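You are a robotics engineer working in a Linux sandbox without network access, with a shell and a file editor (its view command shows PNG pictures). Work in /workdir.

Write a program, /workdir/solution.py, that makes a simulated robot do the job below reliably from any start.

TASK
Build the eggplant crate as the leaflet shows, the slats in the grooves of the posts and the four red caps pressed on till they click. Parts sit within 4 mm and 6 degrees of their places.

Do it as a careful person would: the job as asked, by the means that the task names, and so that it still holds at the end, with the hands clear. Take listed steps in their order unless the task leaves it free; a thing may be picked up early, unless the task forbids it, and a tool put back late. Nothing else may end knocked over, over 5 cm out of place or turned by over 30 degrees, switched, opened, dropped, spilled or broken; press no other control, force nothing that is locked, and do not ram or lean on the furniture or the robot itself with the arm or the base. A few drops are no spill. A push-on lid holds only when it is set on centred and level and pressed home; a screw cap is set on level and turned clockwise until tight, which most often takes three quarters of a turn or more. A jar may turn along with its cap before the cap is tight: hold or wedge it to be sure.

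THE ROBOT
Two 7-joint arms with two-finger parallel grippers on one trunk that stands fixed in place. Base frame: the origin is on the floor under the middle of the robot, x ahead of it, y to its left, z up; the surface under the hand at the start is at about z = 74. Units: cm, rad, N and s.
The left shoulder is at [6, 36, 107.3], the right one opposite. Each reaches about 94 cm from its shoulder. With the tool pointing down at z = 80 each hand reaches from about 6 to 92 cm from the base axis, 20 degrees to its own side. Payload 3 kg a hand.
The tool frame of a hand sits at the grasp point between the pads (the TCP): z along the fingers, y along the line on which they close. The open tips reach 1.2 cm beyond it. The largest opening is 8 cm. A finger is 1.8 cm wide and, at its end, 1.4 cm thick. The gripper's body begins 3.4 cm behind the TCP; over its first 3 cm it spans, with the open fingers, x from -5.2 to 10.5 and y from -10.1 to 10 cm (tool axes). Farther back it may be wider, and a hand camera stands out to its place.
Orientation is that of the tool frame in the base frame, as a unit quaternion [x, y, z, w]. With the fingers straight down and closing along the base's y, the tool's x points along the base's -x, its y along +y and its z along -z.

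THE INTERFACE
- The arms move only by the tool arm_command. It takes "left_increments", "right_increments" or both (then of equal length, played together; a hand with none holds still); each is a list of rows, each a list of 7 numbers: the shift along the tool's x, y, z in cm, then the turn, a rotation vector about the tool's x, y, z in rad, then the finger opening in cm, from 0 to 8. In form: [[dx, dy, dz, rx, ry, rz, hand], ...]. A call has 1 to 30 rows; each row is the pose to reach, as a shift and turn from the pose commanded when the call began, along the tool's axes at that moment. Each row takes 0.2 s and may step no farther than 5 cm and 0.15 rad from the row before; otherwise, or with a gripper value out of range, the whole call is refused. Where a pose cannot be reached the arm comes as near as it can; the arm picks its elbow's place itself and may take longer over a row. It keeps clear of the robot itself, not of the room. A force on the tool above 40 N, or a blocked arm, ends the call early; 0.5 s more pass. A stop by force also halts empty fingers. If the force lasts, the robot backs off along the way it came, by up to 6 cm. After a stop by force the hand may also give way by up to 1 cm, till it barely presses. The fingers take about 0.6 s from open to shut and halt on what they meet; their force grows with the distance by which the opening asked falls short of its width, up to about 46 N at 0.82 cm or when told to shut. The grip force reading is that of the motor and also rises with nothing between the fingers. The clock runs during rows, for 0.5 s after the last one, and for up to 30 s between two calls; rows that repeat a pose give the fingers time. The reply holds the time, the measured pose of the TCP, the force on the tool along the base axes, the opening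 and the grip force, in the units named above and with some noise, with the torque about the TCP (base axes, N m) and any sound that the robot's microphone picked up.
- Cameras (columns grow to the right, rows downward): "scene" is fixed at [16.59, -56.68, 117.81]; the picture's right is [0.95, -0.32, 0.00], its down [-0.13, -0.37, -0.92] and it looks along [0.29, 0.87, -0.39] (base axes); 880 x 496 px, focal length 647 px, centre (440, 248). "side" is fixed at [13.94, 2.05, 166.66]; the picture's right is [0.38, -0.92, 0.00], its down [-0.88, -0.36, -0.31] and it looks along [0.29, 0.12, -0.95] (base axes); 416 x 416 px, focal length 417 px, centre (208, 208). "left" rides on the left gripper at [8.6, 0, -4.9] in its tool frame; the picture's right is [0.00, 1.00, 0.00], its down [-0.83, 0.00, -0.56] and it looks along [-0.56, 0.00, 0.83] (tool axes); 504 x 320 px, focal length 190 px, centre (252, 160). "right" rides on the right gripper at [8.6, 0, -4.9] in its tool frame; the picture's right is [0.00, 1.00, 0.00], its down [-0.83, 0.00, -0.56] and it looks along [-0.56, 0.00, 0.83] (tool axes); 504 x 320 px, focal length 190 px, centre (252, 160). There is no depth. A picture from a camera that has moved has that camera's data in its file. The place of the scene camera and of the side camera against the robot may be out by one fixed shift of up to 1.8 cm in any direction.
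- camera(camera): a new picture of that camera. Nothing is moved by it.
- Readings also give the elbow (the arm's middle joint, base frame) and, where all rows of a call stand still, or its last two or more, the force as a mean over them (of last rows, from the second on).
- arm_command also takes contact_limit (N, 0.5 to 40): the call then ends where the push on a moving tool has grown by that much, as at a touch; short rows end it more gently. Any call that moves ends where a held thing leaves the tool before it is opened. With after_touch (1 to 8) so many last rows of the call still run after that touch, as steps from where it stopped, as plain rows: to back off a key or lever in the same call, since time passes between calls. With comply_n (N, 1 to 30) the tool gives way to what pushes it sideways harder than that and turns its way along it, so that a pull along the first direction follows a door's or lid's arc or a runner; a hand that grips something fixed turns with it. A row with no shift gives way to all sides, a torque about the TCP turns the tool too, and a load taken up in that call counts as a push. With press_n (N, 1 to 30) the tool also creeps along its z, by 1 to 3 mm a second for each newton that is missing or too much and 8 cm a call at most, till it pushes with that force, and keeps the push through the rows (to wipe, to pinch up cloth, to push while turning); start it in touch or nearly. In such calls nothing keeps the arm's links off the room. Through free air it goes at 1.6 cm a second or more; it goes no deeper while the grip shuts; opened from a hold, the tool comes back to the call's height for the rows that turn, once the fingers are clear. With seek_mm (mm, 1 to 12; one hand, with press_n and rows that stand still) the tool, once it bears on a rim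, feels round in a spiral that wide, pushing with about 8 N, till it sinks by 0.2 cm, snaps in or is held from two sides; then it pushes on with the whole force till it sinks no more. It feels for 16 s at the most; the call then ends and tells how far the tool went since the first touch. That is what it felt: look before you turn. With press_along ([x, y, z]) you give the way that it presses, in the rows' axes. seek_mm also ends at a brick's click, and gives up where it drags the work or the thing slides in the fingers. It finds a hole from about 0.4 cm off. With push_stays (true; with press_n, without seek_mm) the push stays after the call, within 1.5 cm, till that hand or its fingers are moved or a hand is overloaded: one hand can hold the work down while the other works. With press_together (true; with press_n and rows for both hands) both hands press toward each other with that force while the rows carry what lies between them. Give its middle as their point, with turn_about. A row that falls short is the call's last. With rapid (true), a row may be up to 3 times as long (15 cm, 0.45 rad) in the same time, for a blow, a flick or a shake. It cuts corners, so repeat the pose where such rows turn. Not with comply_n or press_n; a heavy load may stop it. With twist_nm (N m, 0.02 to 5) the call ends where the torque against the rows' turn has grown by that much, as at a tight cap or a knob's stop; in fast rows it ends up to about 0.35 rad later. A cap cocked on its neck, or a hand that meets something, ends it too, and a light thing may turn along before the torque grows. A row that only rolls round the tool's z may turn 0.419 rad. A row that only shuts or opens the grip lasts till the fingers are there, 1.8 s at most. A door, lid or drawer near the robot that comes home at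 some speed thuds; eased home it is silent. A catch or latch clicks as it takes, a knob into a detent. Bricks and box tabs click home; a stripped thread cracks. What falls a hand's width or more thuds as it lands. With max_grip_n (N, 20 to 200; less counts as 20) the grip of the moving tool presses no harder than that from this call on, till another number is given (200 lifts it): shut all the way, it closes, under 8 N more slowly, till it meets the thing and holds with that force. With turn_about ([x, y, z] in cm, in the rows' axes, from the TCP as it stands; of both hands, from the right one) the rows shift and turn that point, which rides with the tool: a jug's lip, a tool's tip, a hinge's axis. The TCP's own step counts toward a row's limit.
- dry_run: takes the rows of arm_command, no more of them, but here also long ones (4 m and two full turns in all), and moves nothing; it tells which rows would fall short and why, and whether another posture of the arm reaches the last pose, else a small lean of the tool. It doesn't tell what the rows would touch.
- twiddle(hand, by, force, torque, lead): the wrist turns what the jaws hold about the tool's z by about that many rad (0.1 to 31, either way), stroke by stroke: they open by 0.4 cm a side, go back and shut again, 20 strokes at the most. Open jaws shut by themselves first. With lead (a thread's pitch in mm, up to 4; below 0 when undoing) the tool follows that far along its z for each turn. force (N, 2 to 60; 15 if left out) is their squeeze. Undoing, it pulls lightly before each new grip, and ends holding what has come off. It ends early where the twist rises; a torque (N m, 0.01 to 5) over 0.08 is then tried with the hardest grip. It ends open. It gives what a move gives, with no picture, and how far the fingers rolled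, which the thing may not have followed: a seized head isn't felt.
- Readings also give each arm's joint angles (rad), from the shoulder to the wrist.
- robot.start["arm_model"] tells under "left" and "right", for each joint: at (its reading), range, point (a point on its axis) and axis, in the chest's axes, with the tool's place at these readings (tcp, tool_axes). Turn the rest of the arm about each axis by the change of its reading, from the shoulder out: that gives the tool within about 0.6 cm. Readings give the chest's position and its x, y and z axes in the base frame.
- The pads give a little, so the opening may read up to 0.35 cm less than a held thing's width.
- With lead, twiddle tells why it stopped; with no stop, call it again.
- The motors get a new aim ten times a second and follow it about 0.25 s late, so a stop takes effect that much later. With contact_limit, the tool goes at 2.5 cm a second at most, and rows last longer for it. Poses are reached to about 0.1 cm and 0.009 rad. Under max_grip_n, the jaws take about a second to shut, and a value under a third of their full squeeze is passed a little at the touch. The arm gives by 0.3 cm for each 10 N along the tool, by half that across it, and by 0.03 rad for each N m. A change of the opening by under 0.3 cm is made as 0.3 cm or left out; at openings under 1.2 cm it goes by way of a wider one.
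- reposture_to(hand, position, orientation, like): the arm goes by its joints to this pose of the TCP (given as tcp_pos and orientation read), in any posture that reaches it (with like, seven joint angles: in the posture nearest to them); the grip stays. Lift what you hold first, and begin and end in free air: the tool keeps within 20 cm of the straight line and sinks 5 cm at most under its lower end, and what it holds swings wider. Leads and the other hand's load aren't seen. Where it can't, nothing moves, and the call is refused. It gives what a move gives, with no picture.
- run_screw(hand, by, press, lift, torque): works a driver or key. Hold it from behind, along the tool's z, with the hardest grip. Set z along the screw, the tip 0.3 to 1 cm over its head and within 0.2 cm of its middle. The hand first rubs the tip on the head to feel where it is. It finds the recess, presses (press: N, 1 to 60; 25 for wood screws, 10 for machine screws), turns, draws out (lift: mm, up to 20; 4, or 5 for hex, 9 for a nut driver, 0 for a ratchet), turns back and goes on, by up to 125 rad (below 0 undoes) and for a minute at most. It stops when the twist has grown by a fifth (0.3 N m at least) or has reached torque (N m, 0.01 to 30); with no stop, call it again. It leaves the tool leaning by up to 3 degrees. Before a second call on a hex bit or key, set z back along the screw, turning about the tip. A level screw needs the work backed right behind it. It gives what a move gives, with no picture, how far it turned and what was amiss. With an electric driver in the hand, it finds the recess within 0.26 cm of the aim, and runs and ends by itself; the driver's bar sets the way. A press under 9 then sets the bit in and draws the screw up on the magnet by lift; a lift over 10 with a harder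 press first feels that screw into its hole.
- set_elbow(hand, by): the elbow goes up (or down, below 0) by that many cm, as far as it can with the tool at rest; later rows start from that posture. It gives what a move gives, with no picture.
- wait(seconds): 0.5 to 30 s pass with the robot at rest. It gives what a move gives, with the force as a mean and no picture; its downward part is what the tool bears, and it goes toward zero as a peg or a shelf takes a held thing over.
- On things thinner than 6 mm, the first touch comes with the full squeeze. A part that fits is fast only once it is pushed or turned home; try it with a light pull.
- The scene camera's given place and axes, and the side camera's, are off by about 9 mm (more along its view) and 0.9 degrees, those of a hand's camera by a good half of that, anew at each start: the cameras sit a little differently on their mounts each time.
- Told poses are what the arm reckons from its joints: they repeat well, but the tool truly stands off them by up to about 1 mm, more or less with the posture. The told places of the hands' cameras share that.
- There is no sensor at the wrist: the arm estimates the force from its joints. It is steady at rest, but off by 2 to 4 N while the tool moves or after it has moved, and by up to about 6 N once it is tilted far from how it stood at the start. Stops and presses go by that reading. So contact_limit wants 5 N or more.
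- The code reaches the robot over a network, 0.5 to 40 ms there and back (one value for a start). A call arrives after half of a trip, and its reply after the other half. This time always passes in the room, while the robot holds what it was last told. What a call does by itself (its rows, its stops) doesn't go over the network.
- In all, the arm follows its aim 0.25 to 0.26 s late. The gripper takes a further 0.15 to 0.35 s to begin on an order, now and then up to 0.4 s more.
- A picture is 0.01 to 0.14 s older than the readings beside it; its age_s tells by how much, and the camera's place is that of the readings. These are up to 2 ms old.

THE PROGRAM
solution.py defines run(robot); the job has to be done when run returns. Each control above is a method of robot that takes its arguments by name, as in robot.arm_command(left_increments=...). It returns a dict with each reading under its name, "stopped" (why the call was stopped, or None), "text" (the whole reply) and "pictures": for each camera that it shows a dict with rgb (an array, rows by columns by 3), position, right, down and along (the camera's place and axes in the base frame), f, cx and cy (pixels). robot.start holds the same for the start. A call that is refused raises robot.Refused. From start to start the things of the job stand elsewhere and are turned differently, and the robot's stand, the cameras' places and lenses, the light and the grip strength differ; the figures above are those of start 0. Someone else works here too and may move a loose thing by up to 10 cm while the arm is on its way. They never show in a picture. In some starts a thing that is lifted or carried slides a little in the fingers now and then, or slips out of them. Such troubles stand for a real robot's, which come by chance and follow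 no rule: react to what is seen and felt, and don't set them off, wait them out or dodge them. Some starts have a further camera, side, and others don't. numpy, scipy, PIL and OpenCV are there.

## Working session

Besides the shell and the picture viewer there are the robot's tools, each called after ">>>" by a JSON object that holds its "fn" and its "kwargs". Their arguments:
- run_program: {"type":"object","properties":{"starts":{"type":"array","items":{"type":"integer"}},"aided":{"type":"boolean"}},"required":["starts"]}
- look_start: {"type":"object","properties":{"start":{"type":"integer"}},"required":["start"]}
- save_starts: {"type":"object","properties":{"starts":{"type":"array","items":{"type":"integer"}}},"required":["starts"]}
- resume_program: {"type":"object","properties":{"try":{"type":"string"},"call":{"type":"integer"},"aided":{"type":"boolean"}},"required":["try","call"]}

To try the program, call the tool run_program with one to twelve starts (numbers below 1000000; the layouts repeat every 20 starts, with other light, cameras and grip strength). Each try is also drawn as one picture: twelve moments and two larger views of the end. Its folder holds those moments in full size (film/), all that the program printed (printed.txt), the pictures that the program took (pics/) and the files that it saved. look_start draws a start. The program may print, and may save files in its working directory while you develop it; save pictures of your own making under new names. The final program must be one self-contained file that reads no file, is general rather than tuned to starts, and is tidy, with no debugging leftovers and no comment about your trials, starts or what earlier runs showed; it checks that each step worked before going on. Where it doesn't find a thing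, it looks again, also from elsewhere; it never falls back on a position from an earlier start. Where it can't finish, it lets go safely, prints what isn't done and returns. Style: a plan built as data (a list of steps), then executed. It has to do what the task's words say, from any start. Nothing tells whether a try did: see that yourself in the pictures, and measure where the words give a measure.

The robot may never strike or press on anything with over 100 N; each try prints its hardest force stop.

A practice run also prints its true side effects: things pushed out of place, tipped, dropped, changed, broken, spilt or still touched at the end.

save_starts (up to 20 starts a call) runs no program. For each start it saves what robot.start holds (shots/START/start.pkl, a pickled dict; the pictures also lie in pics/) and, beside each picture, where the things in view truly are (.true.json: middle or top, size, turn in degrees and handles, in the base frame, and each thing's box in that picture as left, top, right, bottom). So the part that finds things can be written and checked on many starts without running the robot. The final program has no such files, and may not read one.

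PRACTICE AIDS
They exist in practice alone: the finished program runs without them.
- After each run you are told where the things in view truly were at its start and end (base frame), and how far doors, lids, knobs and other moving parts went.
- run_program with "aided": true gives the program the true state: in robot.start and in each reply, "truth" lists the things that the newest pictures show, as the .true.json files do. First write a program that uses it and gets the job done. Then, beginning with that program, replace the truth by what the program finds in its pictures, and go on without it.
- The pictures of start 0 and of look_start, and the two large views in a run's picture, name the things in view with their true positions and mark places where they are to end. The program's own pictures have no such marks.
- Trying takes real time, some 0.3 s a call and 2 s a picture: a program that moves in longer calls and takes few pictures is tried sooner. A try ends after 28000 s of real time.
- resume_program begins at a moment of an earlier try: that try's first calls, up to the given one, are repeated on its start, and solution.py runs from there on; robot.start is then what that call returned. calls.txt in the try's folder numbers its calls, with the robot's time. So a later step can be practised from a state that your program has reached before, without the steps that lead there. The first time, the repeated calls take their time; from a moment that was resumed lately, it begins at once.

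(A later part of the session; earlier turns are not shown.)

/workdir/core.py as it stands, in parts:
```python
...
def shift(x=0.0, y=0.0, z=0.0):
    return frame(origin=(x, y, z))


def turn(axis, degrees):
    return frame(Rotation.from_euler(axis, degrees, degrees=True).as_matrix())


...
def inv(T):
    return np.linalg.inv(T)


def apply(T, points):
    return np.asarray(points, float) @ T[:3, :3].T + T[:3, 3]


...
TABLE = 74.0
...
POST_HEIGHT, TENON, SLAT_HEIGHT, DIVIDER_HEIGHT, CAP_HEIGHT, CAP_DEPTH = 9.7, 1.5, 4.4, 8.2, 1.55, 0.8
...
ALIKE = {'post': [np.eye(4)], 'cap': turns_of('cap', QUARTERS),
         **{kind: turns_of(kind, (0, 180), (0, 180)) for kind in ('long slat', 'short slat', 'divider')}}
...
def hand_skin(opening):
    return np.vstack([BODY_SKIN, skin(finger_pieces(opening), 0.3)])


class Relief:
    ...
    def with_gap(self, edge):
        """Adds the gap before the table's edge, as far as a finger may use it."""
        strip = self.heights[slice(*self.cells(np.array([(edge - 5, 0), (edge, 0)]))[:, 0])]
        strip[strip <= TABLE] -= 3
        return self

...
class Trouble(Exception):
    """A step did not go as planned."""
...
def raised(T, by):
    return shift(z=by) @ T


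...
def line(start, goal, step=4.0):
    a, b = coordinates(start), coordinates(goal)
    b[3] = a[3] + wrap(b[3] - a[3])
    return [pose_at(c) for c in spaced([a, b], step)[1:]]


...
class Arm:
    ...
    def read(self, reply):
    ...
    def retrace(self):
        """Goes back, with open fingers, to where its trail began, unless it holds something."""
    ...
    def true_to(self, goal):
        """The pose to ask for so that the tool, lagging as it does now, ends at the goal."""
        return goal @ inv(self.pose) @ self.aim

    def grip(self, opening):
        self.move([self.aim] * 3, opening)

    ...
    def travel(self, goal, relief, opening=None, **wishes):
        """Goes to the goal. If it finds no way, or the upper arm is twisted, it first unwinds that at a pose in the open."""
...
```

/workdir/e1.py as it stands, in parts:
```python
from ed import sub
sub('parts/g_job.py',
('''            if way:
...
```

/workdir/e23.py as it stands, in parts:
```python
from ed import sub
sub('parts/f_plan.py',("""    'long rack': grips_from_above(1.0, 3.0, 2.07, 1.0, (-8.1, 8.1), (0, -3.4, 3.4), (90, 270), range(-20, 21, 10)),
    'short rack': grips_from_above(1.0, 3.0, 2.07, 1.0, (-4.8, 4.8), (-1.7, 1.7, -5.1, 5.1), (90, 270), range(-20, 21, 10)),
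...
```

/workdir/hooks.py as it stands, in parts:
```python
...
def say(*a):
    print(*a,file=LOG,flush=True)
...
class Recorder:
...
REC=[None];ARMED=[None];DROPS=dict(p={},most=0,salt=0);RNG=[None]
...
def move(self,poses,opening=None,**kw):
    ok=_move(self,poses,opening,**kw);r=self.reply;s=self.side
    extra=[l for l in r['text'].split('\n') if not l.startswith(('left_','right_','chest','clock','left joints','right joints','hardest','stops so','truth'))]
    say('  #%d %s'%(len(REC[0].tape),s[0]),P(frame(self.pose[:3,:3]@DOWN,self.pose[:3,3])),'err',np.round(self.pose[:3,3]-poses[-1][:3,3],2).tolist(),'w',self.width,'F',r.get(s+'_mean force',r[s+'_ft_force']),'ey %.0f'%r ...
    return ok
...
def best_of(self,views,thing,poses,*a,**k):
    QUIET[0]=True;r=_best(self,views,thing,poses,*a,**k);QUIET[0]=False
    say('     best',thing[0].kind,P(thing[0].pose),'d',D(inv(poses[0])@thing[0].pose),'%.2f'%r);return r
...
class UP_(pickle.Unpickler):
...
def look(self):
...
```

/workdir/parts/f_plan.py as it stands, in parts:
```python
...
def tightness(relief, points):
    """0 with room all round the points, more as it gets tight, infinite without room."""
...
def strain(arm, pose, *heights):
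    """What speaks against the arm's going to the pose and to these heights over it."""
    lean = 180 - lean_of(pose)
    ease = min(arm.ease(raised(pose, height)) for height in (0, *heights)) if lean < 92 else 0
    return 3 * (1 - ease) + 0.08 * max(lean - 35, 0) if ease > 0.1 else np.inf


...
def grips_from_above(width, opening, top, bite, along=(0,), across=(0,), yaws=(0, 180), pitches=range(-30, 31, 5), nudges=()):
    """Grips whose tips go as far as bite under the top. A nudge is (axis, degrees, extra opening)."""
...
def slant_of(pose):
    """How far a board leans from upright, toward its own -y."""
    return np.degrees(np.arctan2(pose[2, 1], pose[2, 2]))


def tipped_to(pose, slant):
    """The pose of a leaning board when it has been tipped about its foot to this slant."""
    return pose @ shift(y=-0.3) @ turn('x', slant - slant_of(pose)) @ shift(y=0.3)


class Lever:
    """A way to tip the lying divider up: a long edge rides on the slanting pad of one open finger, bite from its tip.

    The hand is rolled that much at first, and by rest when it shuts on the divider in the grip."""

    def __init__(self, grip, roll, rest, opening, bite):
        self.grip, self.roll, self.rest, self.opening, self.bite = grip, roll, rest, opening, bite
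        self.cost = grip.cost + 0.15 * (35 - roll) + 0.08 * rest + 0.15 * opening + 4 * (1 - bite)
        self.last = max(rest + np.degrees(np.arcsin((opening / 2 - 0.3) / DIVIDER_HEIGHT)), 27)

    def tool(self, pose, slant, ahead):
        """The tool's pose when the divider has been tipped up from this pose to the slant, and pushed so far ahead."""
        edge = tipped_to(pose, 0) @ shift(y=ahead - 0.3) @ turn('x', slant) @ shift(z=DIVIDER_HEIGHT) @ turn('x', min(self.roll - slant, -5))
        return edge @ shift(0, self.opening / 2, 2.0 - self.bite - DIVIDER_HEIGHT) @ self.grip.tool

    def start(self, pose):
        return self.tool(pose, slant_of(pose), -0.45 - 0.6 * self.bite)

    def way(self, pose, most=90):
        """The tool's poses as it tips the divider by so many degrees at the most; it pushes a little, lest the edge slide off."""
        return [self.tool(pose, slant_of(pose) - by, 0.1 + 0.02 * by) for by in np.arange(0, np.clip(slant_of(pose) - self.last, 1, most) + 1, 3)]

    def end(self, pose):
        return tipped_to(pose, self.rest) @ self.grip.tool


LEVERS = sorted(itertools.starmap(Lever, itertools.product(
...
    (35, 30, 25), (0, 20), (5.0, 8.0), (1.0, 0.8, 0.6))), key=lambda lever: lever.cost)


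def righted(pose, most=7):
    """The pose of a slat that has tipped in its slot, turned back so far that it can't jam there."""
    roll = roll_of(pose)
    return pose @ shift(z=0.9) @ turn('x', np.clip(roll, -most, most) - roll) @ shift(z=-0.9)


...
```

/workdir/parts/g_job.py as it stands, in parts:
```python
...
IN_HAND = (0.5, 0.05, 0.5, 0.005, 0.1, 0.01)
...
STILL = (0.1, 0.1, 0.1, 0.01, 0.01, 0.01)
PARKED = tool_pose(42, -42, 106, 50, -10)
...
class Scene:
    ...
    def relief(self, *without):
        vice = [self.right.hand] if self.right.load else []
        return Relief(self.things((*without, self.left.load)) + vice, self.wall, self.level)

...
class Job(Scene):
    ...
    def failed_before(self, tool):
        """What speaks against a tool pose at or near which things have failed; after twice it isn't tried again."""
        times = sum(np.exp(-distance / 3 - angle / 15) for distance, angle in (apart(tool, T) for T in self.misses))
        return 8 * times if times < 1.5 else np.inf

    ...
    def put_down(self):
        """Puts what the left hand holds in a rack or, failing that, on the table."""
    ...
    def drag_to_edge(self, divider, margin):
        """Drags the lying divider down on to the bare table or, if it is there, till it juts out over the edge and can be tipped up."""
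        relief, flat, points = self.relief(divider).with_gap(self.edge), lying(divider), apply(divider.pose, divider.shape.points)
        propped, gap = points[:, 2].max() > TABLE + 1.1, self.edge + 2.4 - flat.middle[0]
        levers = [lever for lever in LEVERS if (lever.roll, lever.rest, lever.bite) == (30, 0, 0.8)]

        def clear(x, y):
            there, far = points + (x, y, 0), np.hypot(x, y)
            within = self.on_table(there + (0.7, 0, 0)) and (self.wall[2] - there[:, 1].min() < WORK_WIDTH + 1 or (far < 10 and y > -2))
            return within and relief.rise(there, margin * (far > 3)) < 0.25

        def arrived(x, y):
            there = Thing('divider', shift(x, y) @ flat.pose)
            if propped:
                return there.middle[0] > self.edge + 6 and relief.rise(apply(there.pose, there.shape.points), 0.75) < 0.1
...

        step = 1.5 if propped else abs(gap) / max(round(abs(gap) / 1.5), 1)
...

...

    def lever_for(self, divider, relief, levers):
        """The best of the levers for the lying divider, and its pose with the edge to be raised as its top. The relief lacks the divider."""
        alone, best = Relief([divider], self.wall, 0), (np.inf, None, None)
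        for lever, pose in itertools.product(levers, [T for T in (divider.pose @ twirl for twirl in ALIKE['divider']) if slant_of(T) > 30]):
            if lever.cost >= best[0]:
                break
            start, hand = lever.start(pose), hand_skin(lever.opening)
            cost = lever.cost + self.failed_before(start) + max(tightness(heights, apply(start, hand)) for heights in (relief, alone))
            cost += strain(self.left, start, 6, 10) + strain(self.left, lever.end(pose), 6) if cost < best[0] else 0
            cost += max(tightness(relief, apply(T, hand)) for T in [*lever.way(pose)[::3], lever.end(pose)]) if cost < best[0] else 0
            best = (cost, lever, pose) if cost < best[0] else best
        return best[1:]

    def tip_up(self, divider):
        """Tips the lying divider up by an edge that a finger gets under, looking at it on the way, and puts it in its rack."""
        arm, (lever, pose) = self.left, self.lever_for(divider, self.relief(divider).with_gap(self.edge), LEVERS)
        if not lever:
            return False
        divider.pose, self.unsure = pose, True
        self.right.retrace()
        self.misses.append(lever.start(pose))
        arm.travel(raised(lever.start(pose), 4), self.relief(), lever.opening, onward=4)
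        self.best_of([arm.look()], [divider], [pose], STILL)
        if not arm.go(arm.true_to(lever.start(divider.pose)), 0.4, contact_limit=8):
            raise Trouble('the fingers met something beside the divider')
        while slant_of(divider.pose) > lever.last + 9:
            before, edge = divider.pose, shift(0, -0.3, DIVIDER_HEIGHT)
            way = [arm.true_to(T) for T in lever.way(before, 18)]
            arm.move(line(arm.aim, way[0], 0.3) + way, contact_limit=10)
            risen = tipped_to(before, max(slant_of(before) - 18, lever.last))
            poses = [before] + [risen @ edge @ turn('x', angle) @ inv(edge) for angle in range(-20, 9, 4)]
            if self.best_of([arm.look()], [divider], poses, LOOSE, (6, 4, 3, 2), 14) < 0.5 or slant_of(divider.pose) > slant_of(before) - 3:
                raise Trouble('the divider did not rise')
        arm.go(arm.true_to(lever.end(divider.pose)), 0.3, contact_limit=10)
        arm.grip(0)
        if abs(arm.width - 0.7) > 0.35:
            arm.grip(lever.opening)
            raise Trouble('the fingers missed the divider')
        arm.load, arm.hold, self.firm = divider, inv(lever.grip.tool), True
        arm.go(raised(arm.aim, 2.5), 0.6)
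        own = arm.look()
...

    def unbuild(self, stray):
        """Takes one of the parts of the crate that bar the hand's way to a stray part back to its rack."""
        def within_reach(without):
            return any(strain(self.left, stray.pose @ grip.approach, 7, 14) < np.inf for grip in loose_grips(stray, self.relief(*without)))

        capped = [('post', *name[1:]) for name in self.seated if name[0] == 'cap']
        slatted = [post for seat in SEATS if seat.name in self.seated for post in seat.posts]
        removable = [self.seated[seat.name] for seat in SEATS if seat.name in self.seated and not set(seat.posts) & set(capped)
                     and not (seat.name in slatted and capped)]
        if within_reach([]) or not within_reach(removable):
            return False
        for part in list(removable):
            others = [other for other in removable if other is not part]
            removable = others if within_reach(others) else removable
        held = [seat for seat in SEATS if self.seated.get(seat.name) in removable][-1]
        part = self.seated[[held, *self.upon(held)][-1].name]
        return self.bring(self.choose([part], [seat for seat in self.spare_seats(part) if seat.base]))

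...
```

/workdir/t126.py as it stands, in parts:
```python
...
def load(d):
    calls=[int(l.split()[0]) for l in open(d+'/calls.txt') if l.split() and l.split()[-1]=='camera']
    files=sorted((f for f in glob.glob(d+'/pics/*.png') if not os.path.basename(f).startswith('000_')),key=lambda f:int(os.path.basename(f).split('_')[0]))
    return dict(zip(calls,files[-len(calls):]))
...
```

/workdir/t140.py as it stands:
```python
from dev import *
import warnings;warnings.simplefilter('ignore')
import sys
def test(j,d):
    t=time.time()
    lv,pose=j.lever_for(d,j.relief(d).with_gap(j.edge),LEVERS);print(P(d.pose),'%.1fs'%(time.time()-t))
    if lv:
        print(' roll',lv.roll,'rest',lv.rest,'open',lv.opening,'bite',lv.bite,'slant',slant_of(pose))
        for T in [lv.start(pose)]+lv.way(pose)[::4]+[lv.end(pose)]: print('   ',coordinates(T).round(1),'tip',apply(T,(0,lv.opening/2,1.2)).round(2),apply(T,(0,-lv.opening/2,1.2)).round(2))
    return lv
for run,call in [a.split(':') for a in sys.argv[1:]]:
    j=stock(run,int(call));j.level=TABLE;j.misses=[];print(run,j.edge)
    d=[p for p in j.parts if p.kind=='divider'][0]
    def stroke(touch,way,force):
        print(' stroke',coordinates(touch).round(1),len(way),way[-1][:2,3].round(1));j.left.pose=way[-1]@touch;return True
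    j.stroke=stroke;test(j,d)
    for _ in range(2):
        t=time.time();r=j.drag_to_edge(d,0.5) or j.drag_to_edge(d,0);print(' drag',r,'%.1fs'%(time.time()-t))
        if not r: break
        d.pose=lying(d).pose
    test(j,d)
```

```bash
cd /workdir; d=$(ls -d runs/* | tail -1); echo $d; grep -v "best div" $d/log.txt | cut -c1-200
```

```text
runs/071_start228
[ 72.3 -15.2  79.7 175.  -39.9   2.6] [np.float64(0.04), np.float64(-0.18)] 0
[ 72.3 -15.1  79.8 178.7 -40.4  -8.3] [np.float64(0.4), np.float64(0.32)] inf
[ 72.3 -15.1  79.8 171.4 -38.6  13.4] [np.float64(-0.58), np.float64(-0.82)] 0
  #2 l (72.30 -15.11 83.79|-178.0 8.6 40.6) err [0.03, 0.03, 0.01] w 8.0 F [0.23, 0.28, 1.21] ey 29  
  #4 l (72.28 -15.14 79.75|-178.0 8.6 40.6) err [0.04, 0.02, 0.02] w 8.0 F [1.17, -1.54, 0.43] ey 28 {'contact_limit': 8} 
NOTE start slant 69.1 corner in tool [-0.21 -3.2   1.01] foot [ 71.82 -21.15  74.25] [72.1, -17.2, 75.8] 111
  #6 l (72.20 -15.81 79.72|-178.5 8.3 40.4) err [0.0, 0.03, -0.02] w 8.0 F [0.18, 1.0, 0.39] ey 27  
NOTE ahead -0.4 slant 69.1 corner in tool [-0.13 -3.7   0.59] foot [ 71.82 -21.16  74.24] [72.1, -17.2, 75.8] 111
  #8 l (72.21 -16.24 79.81|-178.5 8.3 40.4) err [0.04, 0.02, 0.04] w 8.0 F [-1.03, -1.05, 2.19] ey 27  
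NOTE ahead 0.0 slant 69.4 corner in tool [-0.09 -4.09  0.38] foot [ 71.81 -21.18  74.25] [72.1, -17.3, 75.8] 111
  #10 l (72.11 -16.48 80.14|-178.5 8.3 40.4) err [0.02, 0.07, 0.01] w 8.0 F [1.25, 0.28, 0.94] ey 27  
     truth #11 OFF divider [72.0, -17.9, 75.7] d[-0.2, -0.5, 0.0] tilt 111
NOTE way slant 69.0 corner in tool [-0.1  -4.08  0.84] foot [ 71.72 -21.69  74.24] [72.0, -17.9, 75.7] 111
  #12 l (72.11 -16.88 80.53|-178.5 8.3 40.4) err [0.04, -0.01, 0.03] w 8.0 F [-0.29, 0.53, 1.75] ey 26  
     truth #13 OFF divider [72.0, -18.6, 75.5] d[-0.1, -0.7, -0.2] tilt 107
NOTE way slant 72.5 corner in tool [-0.11 -4.37  1.09] foot [ 71.73 -22.17  74.7 ] [72.0, -18.6, 75.5] 107
  #14 l (72.05 -17.08 80.90|-178.0 8.3 40.4) err [0.04, -0.02, 0.02] w 8.0 F [-0.52, 1.11, -2.46] ey 26  
NOTE way slant 72.1 corner in tool [-0.05 -4.72  1.22] foot [ 71.72 -22.19  74.72] [72.0, -18.6, 75.5] 107
  #16 l (72.07 -17.33 81.29|-178.5 8.3 40.4) err [0.05, -0.02, 0.04] w 8.0 F [-0.17, 0.33, 1.33] ey 26  
NOTE way slant 73.6 corner in tool [-0.3  -5.35  1.77] foot [ 71.7  -22.36  74.44] [72.0, -18.6, 75.5] 107
  #18 l (71.99 -17.63 81.60|-178.5 8.3 40.4) err [0.01, 0.01, 0.0] w 8.0 F [1.17, 0.91, 0.46] ey 26  
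NOTE way slant 73.2 corner in tool [-0.31 -5.7   2.05] foot [ 71.62 -22.57  74.28] [72.0, -18.6, 75.5] 107
  #20 l (72.04 -17.99 82.01|-178.5 8.3 40.4) err [0.04, -0.02, 0.05] w 8.0 F [0.81, 0.5, -0.17] ey 26  
NOTE way slant 73.2 corner in tool [-0.43 -6.25  2.17] foot [ 71.61 -22.57  74.23] [72.0, -18.6, 75.5] 107
  #22 l (71.93 -18.28 82.24|-178.5 8.3 40.4) err [0.02, 0.02, 0.01] w 8.0 F [-0.81, 0.57, 0.05] ey 25  
NOTE way slant 73.1 corner in tool [-0.34 -6.64  2.17] foot [ 71.61 -22.58  74.19] [72.0, -18.6, 75.5] 107
```

```bash
cd /workdir && python - <<'E'
from ed import sub
s=open('parts/f_plan.py').read()
a,b=s.index('class Lever:'),s.index('def righted(pose')
s=s[:a]+'''class Lever:
    """A way to take the lying divider: the hand, rolled aside, nips a long edge askew, and the shut fingers tip the board up as it rises.

    bite: how far the edge lies from the tip of the finger that is under it."""

    def __init__(self, grip, roll, bite):
        self.grip, self.roll, self.bite = grip, roll, bite
        self.cost = grip.cost + 0.15 * (45 - roll) + 4 * (1.2 - bite)

    def gap(self, slant):
        """How far the fingers are apart while they hold the board at this slant."""
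        askew = np.radians(np.clip(slant - self.roll, 0, 75))
        return self.bite * np.tan(askew) + 0.7 / np.cos(askew)

    def opening(self, pose):
        return round(self.gap(slant_of(pose)) + 1.0, 1)

    def tool(self, pose, slant):
        """The tool's pose when the board has been tipped from this pose to the slant."""
        edge = tipped_to(pose, slant) @ shift(0, -0.35, DIVIDER_HEIGHT) @ turn('x', self.roll - slant)
        return edge @ shift(0, self.gap(slant) / 2, 2.0 - self.bite - DIVIDER_HEIGHT) @ self.grip.tool

    def start(self, pose):
        """Where the hand comes down beside the edge."""
        return shift(*-0.6 * self.bite * tipped_to(pose, 0)[:3, 1]) @ self.tool(pose, slant_of(pose))

    def way(self, pose, count=16):
        return [self.tool(pose, slant) for slant in np.linspace(slant_of(pose), self.roll, count)]


LEVERS = sorted(itertools.starmap(Lever, itertools.product(
    grips_from_above(0.7, 2.4, DIVIDER_HEIGHT, 2.0, (0, -1.5, 1.5, -3, 3, -4.3, 4.3), pitches=(0, -10, 10, -20, 20)),
    (45, 40, 35, 30, 25, 20), (1.2, 0.9, 0.6))), key=lambda lever: lever.cost)


'''+s[b:]
s=s.replace("return pose @ shift(y=-0.3) @ turn('x', slant - slant_of(pose)) @ shift(y=0.3)","return pose @ shift(y=-0.35) @ turn('x', slant - slant_of(pose)) @ shift(y=0.35)")
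open('parts/f_plan.py','w').write(s)
s=open('parts/g_job.py').read()
a,b=s.index('    def lever_for(self'),s.index('    def unbuild(self')
s=s[:a]+'''    def lever_for(self, divider, relief, levers):
        """The best of the levers for the lying divider, and its pose with the edge to be raised as its top. The relief lacks the divider."""
        best = (np.inf, None, None)
        for lever, pose in itertools.product(levers, [divider.pose @ twirl for twirl in ALIKE['divider']]):
            askew = slant_of(pose) - lever.roll
            cost = lever.cost + 0.1 * askew if 0 < askew < 67 else np.inf
            if cost < best[0]:
                start, hand = lever.start(pose), hand_skin(lever.opening(pose))
                cost += tightness(relief, apply(start, hand)) + self.failed_before(start)
            if cost < best[0]:
                nip, *way = lever.way(pose, 4)
                cost += strain(self.left, start, 6, 10) + strain(self.left, way[-1], 6)
            if cost < best[0]:
                cost += max(tightness(relief, apply(nip, hand)), *(tightness(relief, apply(T, hand_skin(1.5))) for T in way))
            if cost < best[0]:
                best = cost, lever, pose
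        return best[1:]

    def tip_up(self, divider):
        """Takes the lying divider by an edge that a finger gets under, and puts it in its rack."""
        arm, (lever, pose) = self.left, self.lever_for(divider, self.relief(divider).with_gap(self.edge), LEVERS)
        if not lever:
            return False
        divider.pose, self.unsure = pose, True
        self.right.retrace()
        self.misses.append(lever.start(pose))
        arm.travel(raised(lever.start(pose), 4), self.relief(), lever.opening(pose), onward=4)
        self.best_of([arm.look()], [divider], [pose], STILL)
        start, nip, *way = (arm.true_to(T) for T in [lever.start(divider.pose), *lever.way(divider.pose)])
        if not arm.move(line(arm.aim, start, 0.4) + line(start, nip, 0.2), contact_limit=8):
            raise Trouble('the fingers met something beside the divider')
        arm.grip(0)
        arm.move(way + line(way[-1], raised(way[-1], 1.5), 0.5))
        if abs(arm.width - 0.7) > 0.35:
            arm.grip(lever.opening(pose))
            raise Trouble('the fingers missed the divider')
        arm.load, arm.hold, self.firm = divider, inv(way[-1]) @ tipped_to(divider.pose, lever.roll), True
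        own = arm.look()
        slides = [shift(z=z) @ turn('y', angle) for z in (0, -0.4, 0.4) for angle in range(-24, 25, 6)]
        self.best_of([own], [divider], [own.tool @ slide @ arm.hold for slide in slides], IN_HAND, (4, 3, 2), 10, inv(arm.hold))
        arm.hold = inv(own.tool) @ divider.pose
        self.put_down()
        return True

'''+s[b:]
s=s.replace("(lever.roll, lever.rest, lever.bite) == (30, 0, 0.8)]","lever.bite == 0.9 and lever.roll in (30, 40)]")
open('parts/g_job.py','w').write(s)
E
python build.py; sed -i "s/print(' roll'.*/print(' roll',lv.roll,'bite',lv.bite,'slant',slant_of(pose),'open',lv.opening(pose))/; s/for T in \[lv.start.*/for T in [lv.start(pose)]+lv.way(pose,3): print('   ',coordinates(T).round(1))/" t140.py;  python t140.py 068_start228:786 029_start128:821
cat > exp.py <<'E'
def run(robot):
    REC[0]=rec=Recorder(robot);RNG[0]=np.random.default_rng(0)
    import base64
    job=UP_(io.BytesIO(zlib.decompress(base64.b64decode(RESUME[1])))).load();JOB[0]=job
    job.left.chain.wall=job.right.chain.wall=job.wall
    for a in (job.left,job.right): a.load=None;a.read(robot.start);a.aim=a.came_from=a.pose;a.opening=min(a.width,8);a.trail=[]
    job.right.trail=[PARKED];job.level=TABLE;job.misses=[]
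    arm=job.left;d=[p for p in job.parts if p.kind=='divider'][0]
    try: exec(SCRIPT,globals(),locals())
    except Exception as e: say(traceback.format_exc());arm.look()
E
python build.py hooks.py runs/068_start228/stock_call786.pkl "SCRIPT='job.tip_up(d)'" exp.py
```

```text
068_start228 44.75
(72.44 -13.46 77.30|175.3 0.8 -111.5) 2.0s
 roll 25 bite 1.2 slant 68.51828272093795 open 3.1
    [ 70.9 -13.4  77.5 177.3 -25.6  -9. ]
    [ 70.9 -14.1  77.5 177.3 -25.6  -9. ]
    [ 70.7 -15.4  80.  177.3 -25.6  -9. ]
    [ 70.5 -17.6  81.7 177.3 -25.6  -9. ]
 stroke [ 69.1 -17.   78.2 175.3  -1.6 -19.9] 8 [-12.    1.5]
 drag True 0.3s
 drag False 4.7s
(60.48 -11.68 74.35|175.5 0.0 -90.0) 2.2s
029_start128 44.75
(74.74 -10.68 76.32|172.6 0.3 -90.3) 2.4s
 stroke [ 71.2 -14.4  78.1 172.6  -2.6 -19.8] 9 [-13.5   3. ]
 drag True 0.4s
 drag False 3.6s
(61.24 -7.68 74.35|172.6 0.0 -90.0) 2.1s
```

>>> {"fn": "resume_program", "kwargs": {"try": "068_start228", "call": 786, "aided": true}}

```text
start 228: the program ran to its end; ended at 1735 s after 21 calls; force stops 0; side effects: none; picture: runs/072_start228/film.png
truly, at the start (base frame, cm): crate floor middle [72.6, 14.5, 75.6], turned -88.0 degrees; corner post middle [56.0, 23.9, 80.1], turned -94.0 degrees; corner post middle [55.7, 18.5, 80.1], turned -4.0 degrees; corner post middle [55.3, 13.1, 80.1], turned -94.0 degrees; corner post middle [55.0, 7.8, 80.1], turned 176.0 degrees; long slat middle [65.8, 41.4, 77.0], turned 1.0 degrees; short slat middle [74.8, -0.7, 77.0], turned -7.0 degrees; long slat middle [65.9, 38.0, 77.0], turned 1.0 degrees; short slat middle [74.4, -4.0, 77.0], turned -7.0 degrees; long slat middle [65.9, 34.6, 77.0], turned 1.0 degrees; short slat middle [74.0, -7.4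, 77.0], turned -7.0 degrees; long slat middle [66.0, 31.2, 77.0], turned 1.0 degrees; short slat middle [73.6, -10.8, 77.0], turned -7.0 degrees; divider middle [73.2, -14.2, 78.9], turned -7.0 degrees; corner cap middle [76.6, 48.4, 74.8], turned -167.0 degrees; corner cap middle [50.5, 6.8, 75.2], turned 97.0 degrees
truly, at the end (base frame, cm): crate floor middle [72.7, 14.2, 75.6], turned -88.0 degrees; corner post middle [66.1, 23.4, 80.0], turned -88.0 degrees; corner post middle [67.0, 4.4, 80.0], turned 2.0 degrees; corner post middle [78.5, 23.9, 80.0], turned -177.0 degrees; corner post middle [79.3, 4.9, 80.0], turned 93.0 degrees; long slat middle [79.0, 14.4, 78.0], turned -88.0 degrees; short slat middle [73.2, 4.6, 78.0], turned -177.0 degrees; long slat middle [66.6, 13.9, 78.0], turned -87.0 degrees; short slat middle [72.4, 23.6, 78.0], turned 2.0 degrees; long slat middle [66.6, 13.9, 82.4], turned -87.0 degrees; short slat middle [72.4, 23.7, 82.4], turned 2.0 degrees; long slat middle [79.0, 14.4, 82.4], turned -88.0 degrees; short slat middle [73.2, 4.6, 82.4], turned 2.0 degrees; divider middle [74.9, -0.8, 78.9], turned -7.0 degrees; corner cap middle [76.6, 48.4, 74.8], turned -167.0 degrees; corner cap middle [50.5, 6.8, 75.2], turned 97.0 degrees
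```

```bash
cd /workdir; d=$(ls -d runs/* | tail -1); echo $d; cat $d/log.txt | cut -c1-200 | head -40
```

```text
runs/072_start228
== tip_up divider #0 t 0
  #1 r (42.01 -42.02 106.01|50.0 -10.3 0.0) err [0.01, -0.02, 0.01] w 8.0 F [-0.82, 1.42, 0.91] ey -48  
  #3 l (70.95 -13.37 81.56|179.7 10.1 25.5) err [0.01, 0.02, 0.04] w 3.15 F [1.74, -0.48, -0.07] ey 27  
     best divider (71.85 -21.08 74.30|174.9 0.8 68.7) d [0.01 0.00 -0.01|0.2 -0.4 -0.1] 0.93
  #5 l (70.88 -14.05 77.49|179.2 10.0 25.5) err [0.0, 0.0, 0.01] w 3.15 F [-0.03, -0.65, -0.25] ey 26 {'contact_limit': 8} 
  #6 l (71.10 -14.10 78.32|179.7 10.1 27.2) err [0.22, -0.05, 0.84] w 1.18 F [0.65, -0.27, 8.18] ey 26  
  #7 l (70.32 -17.70 82.18|178.4 9.2 23.4) err [-0.19, -0.13, -0.96] w 0.57 F [0.85, 0.22, 0.11] ey 23  
     truth #8 LOAD d[-0.19, 0.04, 0.41] tilt 155/23.3
     best divider (72.15 -21.27 74.44|175.7 2.1 23.3) d [-3.79 -0.02 1.50|0.1 26.2 0.2] 0.72
== put_down #8 t 20
  #9 l (70.32 -17.68 85.19|178.4 9.2 23.4) err [0.0, 0.02, 0.01] w 0.57 F [0.79, 0.7, -1.59] ey 23  
  #11 l (73.04 -0.49 86.76|173.1 7.6 -0.2) err [-0.01, 0.07, -0.02] w 0.57 F [0.7, 1.94, -0.41] ey 30  
  #13 r (69.21 -16.04 91.71|70.0 -35.0 -0.1) err [-0.0, 0.01, -0.01] w 8.0 F [-2.79, 2.1, 2.25] ey -20  
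     truth #14 LOAD d[-0.59, 0.06, 0.33] tilt 177/0.2
     fit #14 short rack 1 v1 (74.13 -7.50 74.01|-6.6 -0.0 -0.0) d [0.10 0.06 0.01|0.0 -0.0 0.1] sup 0.93 972 
     fit #15 short rack 1 v1 (74.13 -7.50 74.01|-6.6 -0.0 -0.0) d [-0.00 -0.00 -0.00|0.0 -0.0 -0.0] sup 0.92 742 lens [0.06 0.42 -0.60|-0.3 -0.3 0.4]
     best divider (74.84 -0.81 78.29|173.4 0.0 0.0) d [-0.00 -0.00 -0.02|-0.0 -0.0 -0.1] 0.64
     best divider (74.21 -0.74 78.01|173.3 -2.2 0.0) d [0.63 0.01 -0.29|0.0 -2.3 -0.1] 0.82
     best divider (74.21 -0.75 78.02|173.3 -2.2 0.1) d [0.64 0.02 -0.27|0.0 -2.3 -0.1] 0.83
  #16 l (73.44 -0.47 85.06|173.1 9.7 -0.0) err [0.03, 0.04, -0.01] w 0.57 F [0.45, 1.25, -1.12] ey 29  
  #17 l (73.43 -0.57 83.65|173.1 10.3 -0.3) err [0.03, 0.01, 0.11] w 0.57 F [-0.26, -0.01, 0.14] ey 29 {'contact_limit': 9} 
  #18 l (73.42 -0.59 83.56|173.1 10.3 -0.3) err [0.02, -0.01, 0.02] w 1.77 F [-0.4, -0.17, 0.03] ey 29  
  #19 l (73.35 -0.60 89.60|173.1 10.3 -0.3) err [-0.05, -0.0, 0.06] w 1.77 F [0.32, -1.16, 0.07] ey 30  
     fit #20 short rack 1 v1 (74.07 -7.52 74.01|-6.6 -0.0 -0.0) d [-0.06 -0.03 0.00|0.0 0.0 -0.0] sup 0.93 824 
     fit #21 short rack 1 v1 (74.07 -7.52 74.01|-6.6 -0.0 -0.0) d [-0.00 -0.00 -0.00|0.0 -0.0 -0.0] sup 0.89 649 lens [0.07 0.37 -0.63|-0.4 -0.3 0.4]
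     best divider (74.85 -0.90 74.82|172.8 -0.3 0.7) d [-0.02 0.13 0.01|0.7 -0.3 -0.6] 0.81
     best divider (74.88 -0.81 74.81|-7.4 0.1 -0.1) d [0.04 -0.05 0.00|-0.1 0.1 -0.7] 0.83
```

```bash
cd /workdir && cp good_067.py solution.py && wc -l solution.py parts/*.py && diff -rq parts parts_067; diff -ru parts_067 parts | wc -l; ls
```

```text
  2440 solution.py
   158 parts/a_geometry.py
   145 parts/b_kit.py
   367 parts/c_vision.py
   123 parts/d_search.py
   434 parts/e_arm.py
   314 parts/f_plan.py
  1023 parts/g_job.py
  5004 total
Files parts/e_arm.py and parts_067/e_arm.py differ
Files parts/f_plan.py and parts_067/f_plan.py differ
Files parts/g_job.py and parts_067/g_job.py differ
256
base_exp.py
build.py
callsum.py
core.py
cov1.txt
dev.py
e1.py
e120.py
e121.py
e122.py
e21.py
e22.py
e23.py
e24.py
e25.py
e26.py
ed.py
exp.py
exp1.py
exp2.py
exp3.py
exp4.py
exp5.py
exp6.py
exp7.py
fix3.pkl
good_056.py
good_067.py
hooks.py
hooks_lite.py
l0.txt
l1.txt
lg.py
lg.sh
log.txt
mk.py
mksnap.py
mont.py
o0.txt
o1.txt
old_job.py
parts
parts_020
parts_022
parts_028
parts_033
parts_035
parts_041
parts_047
parts_056
parts_062
parts_067
pics
plan_view.py
poses.py
rawtile.py
replay.py
runs
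shots
slips.py
sm.py
smoke.py
solution.py
src
start0
t1.py
t10.py
t100.py
t101.py
t102.py
t11.py
t110.py
t111.py
t112.py
t113.py
t114.py
t115.py
t116.py
t117.py
t118.py
t119.py
t12.py
t120.py
t121.py
t122.py
t123.py
t124.py
t125.py
t126.py
t127.py
t128.py
t129.py
t13.py
t130.py
t131.py
t132.py
t133.py
t134.py
t14.py
t140.py
t141.py
t15.py
t16.py
t17.py
t18.py
t19.py
t2.py
t20.py
t21.py
t22.py
t23.py
t3.py
t30.py
t31.py
t32.py
t33.py
t34.py
t35.py
t36.py
t37.py
t38.py
t39.py
t39b.py
t4.py
t40.py
t41.py
t42.py
t43.py
t44.py
t45.py
t46.py
t47.py
t48.py
t49.py
t5.py
t50.py
t51.py
t52.py
t53.py
t54.py
t55.py
t56.py
t57.py
t58.py
t59.py
t6.py
t60.py
t61.py
t62.py
t63.py
t64.py
t65.py
t66.py
t67.py
t68.py
t69.py
t7.py
t70.py
t71.py
t72.py
t73.py
t74.py
t75.py
t76.py
t77.py
t78.py
t79.py
t8.py
t80.py
t81.py
t82.py
t83.py
t84.py
t85.py
t86.py
t87.py
t88.py
t89.py
t9.py
t90.py
t91.py
t92.py
t93.py
t94.py
t95.py
t96.py
t97.py
t98.py
t99.py
tiphook.txt
v
```

```bash
cd /workdir && diff -ru parts_067 parts | head -420
```

```text
diff -ru parts_067/e_arm.py parts/e_arm.py
--- parts_067/e_arm.py	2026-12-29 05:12:50.627768087 +0000
+++ parts/e_arm.py	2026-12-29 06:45:01.185361748 +0000
@@ -55,6 +55,12 @@
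             self.widened[margin] = cv2.dilate(self.heights, cv2.getStructuringElement(cv2.MORPH_ELLIPSE, (size, size)))
         return (self.widened[margin][tuple(self.cells(points).T)] - points[:, 2]).max()
 
+    def with_gap(self, edge):
+        """Adds the gap before the table's edge, as far as a finger may use it."""
+        strip = self.heights[slice(*self.cells(np.array([(edge - 5, 0), (edge, 0)]))[:, 0])]
+        strip[strip <= TABLE] -= 3
+        return self
+
     def buries(self, thing):
         """Whether something lies on top of the thing."""
         own = cv2.erode(Relief([thing], self.wall).heights, np.ones((3, 3)))
diff -ru parts_067/f_plan.py parts/f_plan.py
--- parts_067/f_plan.py	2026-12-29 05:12:50.627801546 +0000
+++ parts/f_plan.py	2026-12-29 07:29:35.519716063 +0000
@@ -113,6 +113,51 @@
     return sorted(grips, key=lambda grip: grip.cost)
 
 
+def slant_of(pose):
+    """How far a board leans from upright, toward its own -y."""
+    return np.degrees(np.arctan2(pose[2, 1], pose[2, 2]))
+
+
+def tipped_to(pose, slant):
+    """The pose of a leaning board when it has been tipped about its foot to this slant."""
+    return pose @ shift(y=-0.35) @ turn('x', slant - slant_of(pose)) @ shift(y=0.35)
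+
+
+class Lever:
+    """A way to take the lying divider: the hand, rolled aside, nips a long edge askew, and the shut fingers tip the board up as it rises.
+
+    bite: how far the edge lies from the tip of the finger that is under it."""
+
+    def __init__(self, grip, roll, bite):
+        self.grip, self.roll, self.bite = grip, roll, bite
+        self.cost = grip.cost + 0.15 * (45 - roll) + 4 * (1.2 - bite)
+
+    def gap(self, slant):
+        """How far the fingers are apart while they hold the board at this slant."""
+        askew = np.radians(np.clip(slant - self.roll, 0, 75))
+        return self.bite * np.tan(askew) + 0.7 / np.cos(askew)
+
+    def opening(self, pose):
+        return round(self.gap(slant_of(pose)) + 1.0, 1)
+
+    def tool(self, pose, slant):
+        """The tool's pose when the board has been tipped from this pose to the slant."""
+        edge = tipped_to(pose, slant) @ shift(0, -0.35, DIVIDER_HEIGHT) @ turn('x', self.roll - slant)
+        return edge @ shift(0, self.gap(slant) / 2, 2.0 - self.bite - DIVIDER_HEIGHT) @ self.grip.tool
+
+    def start(self, pose):
+        """Where the hand comes down beside the edge."""
+        return shift(*-0.6 * self.bite * tipped_to(pose, 0)[:3, 1]) @ self.tool(pose, slant_of(pose))
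+
+    def way(self, pose, count=16):
+        return [self.tool(pose, slant) for slant in np.linspace(slant_of(pose), self.roll, count)]
+
+
+LEVERS = sorted(itertools.starmap(Lever, itertools.product(
+    grips_from_above(0.7, 2.4, DIVIDER_HEIGHT, 2.0, (0, -1.5, 1.5, -3, 3, -4.3, 4.3), pitches=(0, -10, 10, -20, 20)),
+    (45, 40, 35, 30, 25, 20), (1.2, 0.9, 0.6))), key=lambda lever: lever.cost)
+
+
 def righted(pose, most=7):
     """The pose of a slat that has tipped in its slot, turned back so far that it can't jam there."""
     roll = roll_of(pose)
@@ -154,9 +199,9 @@
         yield tips @ shift(0.9 * np.sign(pitch), 1.4 * np.sign(roll), -1.2)
 
 
-def shortest_way(yaw, passable, arrived, step=1.5, most=24):
-    """The fewest level shifts, on a grid turned by yaw, that lead over passable ones to one that has arrived."""
-    axes, ways, queue = step * turn('z', yaw)[:2, :2], {(0, 0): []}, [(0, 0)]
+def shortest_way(axes, passable, arrived, most=26):
+    """The fewest level shifts, on a grid with these axes, that lead over passable ones to one that has arrived."""
+    ways, queue = {(0, 0): []}, [(0, 0)]
     for cell in queue:
         if len(ways[cell]) > 1 and arrived(*axes @ cell):
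             return ways[cell]
diff -ru parts_067/g_job.py parts/g_job.py
--- parts_067/g_job.py	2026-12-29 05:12:50.627820764 +0000
+++ parts/g_job.py	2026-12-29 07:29:35.521141731 +0000
@@ -687,6 +687,16 @@
                 self.misses.append(self.seat_pose(choice.seat) @ choice.twirl @ choice.grip.tool)
         return True
 
+    def put_down(self):
+        """Puts what the left hand holds in a rack or, failing that, on the table."""
+        arm, part = self.left, self.left.load
+        arm.go(raised(arm.aim, 3), 0.6)
+        self.right.retrace()
+        grip = Grip(inv(arm.hold), np.eye(4), arm.width, arm.width + 1.2, 0, self.firm)
+        seats = [seat for seat in self.spare_seats(part) if not (self.firm and isinstance(seat, Vice))]
+        if not self.bring(self.destination(part, grip, seats, self.relief())):
+            raise Trouble(f'there is no place to put the {part.kind}')
+
     # ---- making room
 
     def slide(self, thing, goals):
@@ -777,35 +787,58 @@
         arm.move([T @ arm.aim for T in way], press_n=force, press_along=arm.downward)
         return True
 
+    def haul(self, part, axes, clear, arrived):
+        """Draws a part under the fingertips, over the clear points of a grid with these axes, to one at which it has arrived."""
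+        arm, relief, hand, clear, arrived = self.left, self.relief(part), hand_skin(0), lru_cache(None)(clear), lru_cache(None)(arrived)
+        for headroom, touch in itertools.product((14, 6), touches(part, Relief([part], self.wall))) if shortest_way(axes, clear, arrived) else ():
+            def passable(x, y):
+                tool = shift(x, y) @ touch
+                return clear(x, y) and apply(tool, (0, 0, 1.2))[0] > self.edge + 0.9 and strain(arm, tool, 6) + tightness(relief, apply(tool, hand)) < np.inf
+            free = strain(arm, touch, 6, headroom) + tightness(relief, apply(touch, hand)) + self.failed_before(touch) < np.inf
+            way = free and shortest_way(axes, passable, arrived)
+            if way:
+                if self.stroke(touch, way, 10):
+                    part.pose = shift(*(arm.pose - touch)[:2, 3]) @ part.pose
+                return True
+        return False
+
     def drag(self, part, margin, flat=True):
-        """Drags a part under the fingertips, this far clear of other things, till there is room to take it: lying flat, or as it is."""
-        arm, relief, alone, after = self.left, self.relief(part), Relief([part], self.wall), lying(part) if flat else part
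-        points, hand, yaw = apply(part.pose, part.shape.points), hand_skin(0), heading(part)
+        """Drags a part, this far clear of other things, till there is room to take it: lying flat, or as it is."""
+        relief, points, after = self.relief(part), apply(part.pose, part.shape.points), lying(part) if flat else part
         grips = loose_grips(after, Relief([after], self.wall))
         takes = [grip for grip in grips if grip.firm][:40:3] if flat else grips[:300:5]
 
-        @lru_cache(maxsize=None)
         def clear(x, y):
             there = points + (x, y, 0)
             return self.on_table(there + (3 * (x > 0.5), 0, 0)) and relief.rise(there, margin if np.hypot(x, y) > 3 else 0) < 0.25
 
-        @lru_cache(maxsize=None)
         def roomy(x, y):
             there = shift(x, y) @ after.pose
             return (not flat or relief.rise(apply(there, part.shape.points), 0.5) < 0.1) and any(
-                arm.ease(there @ grip.approach) > 0.6 and tightness(relief, apply(there @ grip.approach, hand_skin(grip.opening + 1))) == 0
+                self.left.ease(there @ grip.approach) > 0.6 and tightness(relief, apply(there @ grip.approach, hand_skin(grip.opening + 1))) == 0
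                 for grip in takes)
 
-        for headroom, touch in itertools.product((14, 6), touches(part, alone)) if shortest_way(yaw, clear, roomy) else ():
-            def passable(x, y):
-                return clear(x, y) and strain(arm, shift(x, y) @ touch, 6) + tightness(relief, apply(shift(x, y) @ touch, hand)) < np.inf
-            free = strain(arm, touch, 6, headroom) + tightness(relief, apply(touch, hand)) + self.failed_before(touch) < np.inf
-            way = free and shortest_way(yaw, passable, roomy)
-            if way:
-                if self.stroke(touch, way, 10):
-                    part.pose = shift(*(arm.pose - touch)[:2, 3]) @ part.pose
-                return True
-        return False
+        return self.haul(part, 1.5 * turn('z', heading(part))[:2, :2], clear, roomy)
+
+    def drag_to_edge(self, divider, margin):
+        """Drags the lying divider down on to the bare table or, if it is there, till it juts out over the edge and can be tipped up."""
+        relief, flat, points = self.relief(divider).with_gap(self.edge), lying(divider), apply(divider.pose, divider.shape.points)
+        propped, gap = points[:, 2].max() > TABLE + 1.1, self.edge + 2.4 - flat.middle[0]
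+        levers = [lever for lever in LEVERS if lever.bite == 0.9 and lever.roll in (30, 40)]
+
+        def clear(x, y):
+            there, far = points + (x, y, 0), np.hypot(x, y)
+            within = self.on_table(there + (0.7, 0, 0)) and (self.wall[2] - there[:, 1].min() < WORK_WIDTH + 1 or (far < 10 and y > -2))
+            return within and relief.rise(there, margin * (far > 3)) < 0.25
+
+        def arrived(x, y):
+            there = Thing('divider', shift(x, y) @ flat.pose)
+            if propped:
+                return there.middle[0] > self.edge + 6 and relief.rise(apply(there.pose, there.shape.points), 0.75) < 0.1
+            return abs(x - gap) < 0.1 and self.lever_for(there, relief, levers)[0]
+
+        step = 1.5 if propped else abs(gap) / max(round(abs(gap) / 1.5), 1)
+        return self.haul(divider, np.diag([step, 1.5]), clear, arrived)
 
     def stand_up(self, slat):
         """Draws a slat that has tipped in its slot upright under the fingertips, for it leaves no room for a finger beside it."""
@@ -820,6 +853,50 @@
                 return True
         return False
 
+    def lever_for(self, divider, relief, levers):
+        """The best of the levers for the lying divider, and its pose with the edge to be raised as its top. The relief lacks the divider."""
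+        best = (np.inf, None, None)
+        for lever, pose in itertools.product(levers, [divider.pose @ twirl for twirl in ALIKE['divider']]):
+            askew = slant_of(pose) - lever.roll
+            cost = lever.cost + 0.1 * askew if 0 < askew < 67 else np.inf
+            if cost < best[0]:
+                start, hand = lever.start(pose), hand_skin(lever.opening(pose))
+                cost += tightness(relief, apply(start, hand)) + self.failed_before(start)
+            if cost < best[0]:
+                nip, *way = lever.way(pose, 4)
+                cost += strain(self.left, start, 6, 10) + strain(self.left, way[-1], 6)
+            if cost < best[0]:
+                cost += max(tightness(relief, apply(nip, hand)), *(tightness(relief, apply(T, hand_skin(1.5))) for T in way))
+            if cost < best[0]:
+                best = cost, lever, pose
+        return best[1:]
+
+    def tip_up(self, divider):
+        """Takes the lying divider by an edge that a finger gets under, and puts it in its rack."""
+        arm, (lever, pose) = self.left, self.lever_for(divider, self.relief(divider).with_gap(self.edge), LEVERS)
+        if not lever:
+            return False
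+        divider.pose, self.unsure = pose, True
+        self.right.retrace()
+        self.misses.append(lever.start(pose))
+        arm.travel(raised(lever.start(pose), 4), self.relief(), lever.opening(pose), onward=4)
+        self.best_of([arm.look()], [divider], [pose], STILL)
+        start, nip, *way = (arm.true_to(T) for T in [lever.start(divider.pose), *lever.way(divider.pose)])
+        if not arm.move(line(arm.aim, start, 0.4) + line(start, nip, 0.2), contact_limit=8):
+            raise Trouble('the fingers met something beside the divider')
+        arm.grip(0)
+        arm.move(way + line(way[-1], raised(way[-1], 1.5), 0.5))
+        if abs(arm.width - 0.7) > 0.35:
+            arm.grip(lever.opening(pose))
+            raise Trouble('the fingers missed the divider')
+        arm.load, arm.hold, self.firm = divider, inv(way[-1]) @ tipped_to(divider.pose, lever.roll), True
+        own = arm.look()
+        slides = [shift(z=z) @ turn('y', angle) for z in (0, -0.4, 0.4) for angle in range(-24, 25, 6)]
+        self.best_of([own], [divider], [own.tool @ slide @ arm.hold for slide in slides], IN_HAND, (4, 3, 2), 10, inv(arm.hold))
+        arm.hold = inv(own.tool) @ divider.pose
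+        self.put_down()
+        return True
+
     def unbuild(self, stray):
         """Takes one of the parts of the crate that bar the hand's way to a stray part back to its rack."""
         def within_reach(without):
@@ -850,6 +927,8 @@
 
     def free(self, part):
         """Does one thing toward making room to take a stray part."""
+        if part.kind == 'divider' and abs(roll_of(part.pose)) > 30 and (self.tip_up(part) or self.drag_to_edge(part, 0.5) or self.drag_to_edge(part, 0)):
+            return True
         return self.drag(part, 0.5) or self.unbuild(part) or self.pull_away(part) or self.drag(part, 0) or self.drag(part, 0, flat=False)
 
     def advance(self, seat):
@@ -909,14 +988,8 @@
 
     def recover(self):
         """After a mishap: puts down what the left hand still holds, and looks at everything again."""
-        arm, part = self.left, self.left.load
-        if part:
-            arm.go(raised(arm.aim, 3), 1.0)
-            self.right.retrace()
-            grip = Grip(inv(arm.hold), np.eye(4), arm.width, arm.width + 1.2, 0, self.firm)
-            seats = [seat for seat in self.spare_seats(part) if not (self.firm and isinstance(seat, Vice))]
-            if not self.bring(self.destination(part, grip, seats, self.relief())):
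-                raise Trouble(f'there is no place to put the {part.kind}')
+        if self.left.load:
+            self.put_down()
         if self.surveyed:
             self.take_stock()
 
```

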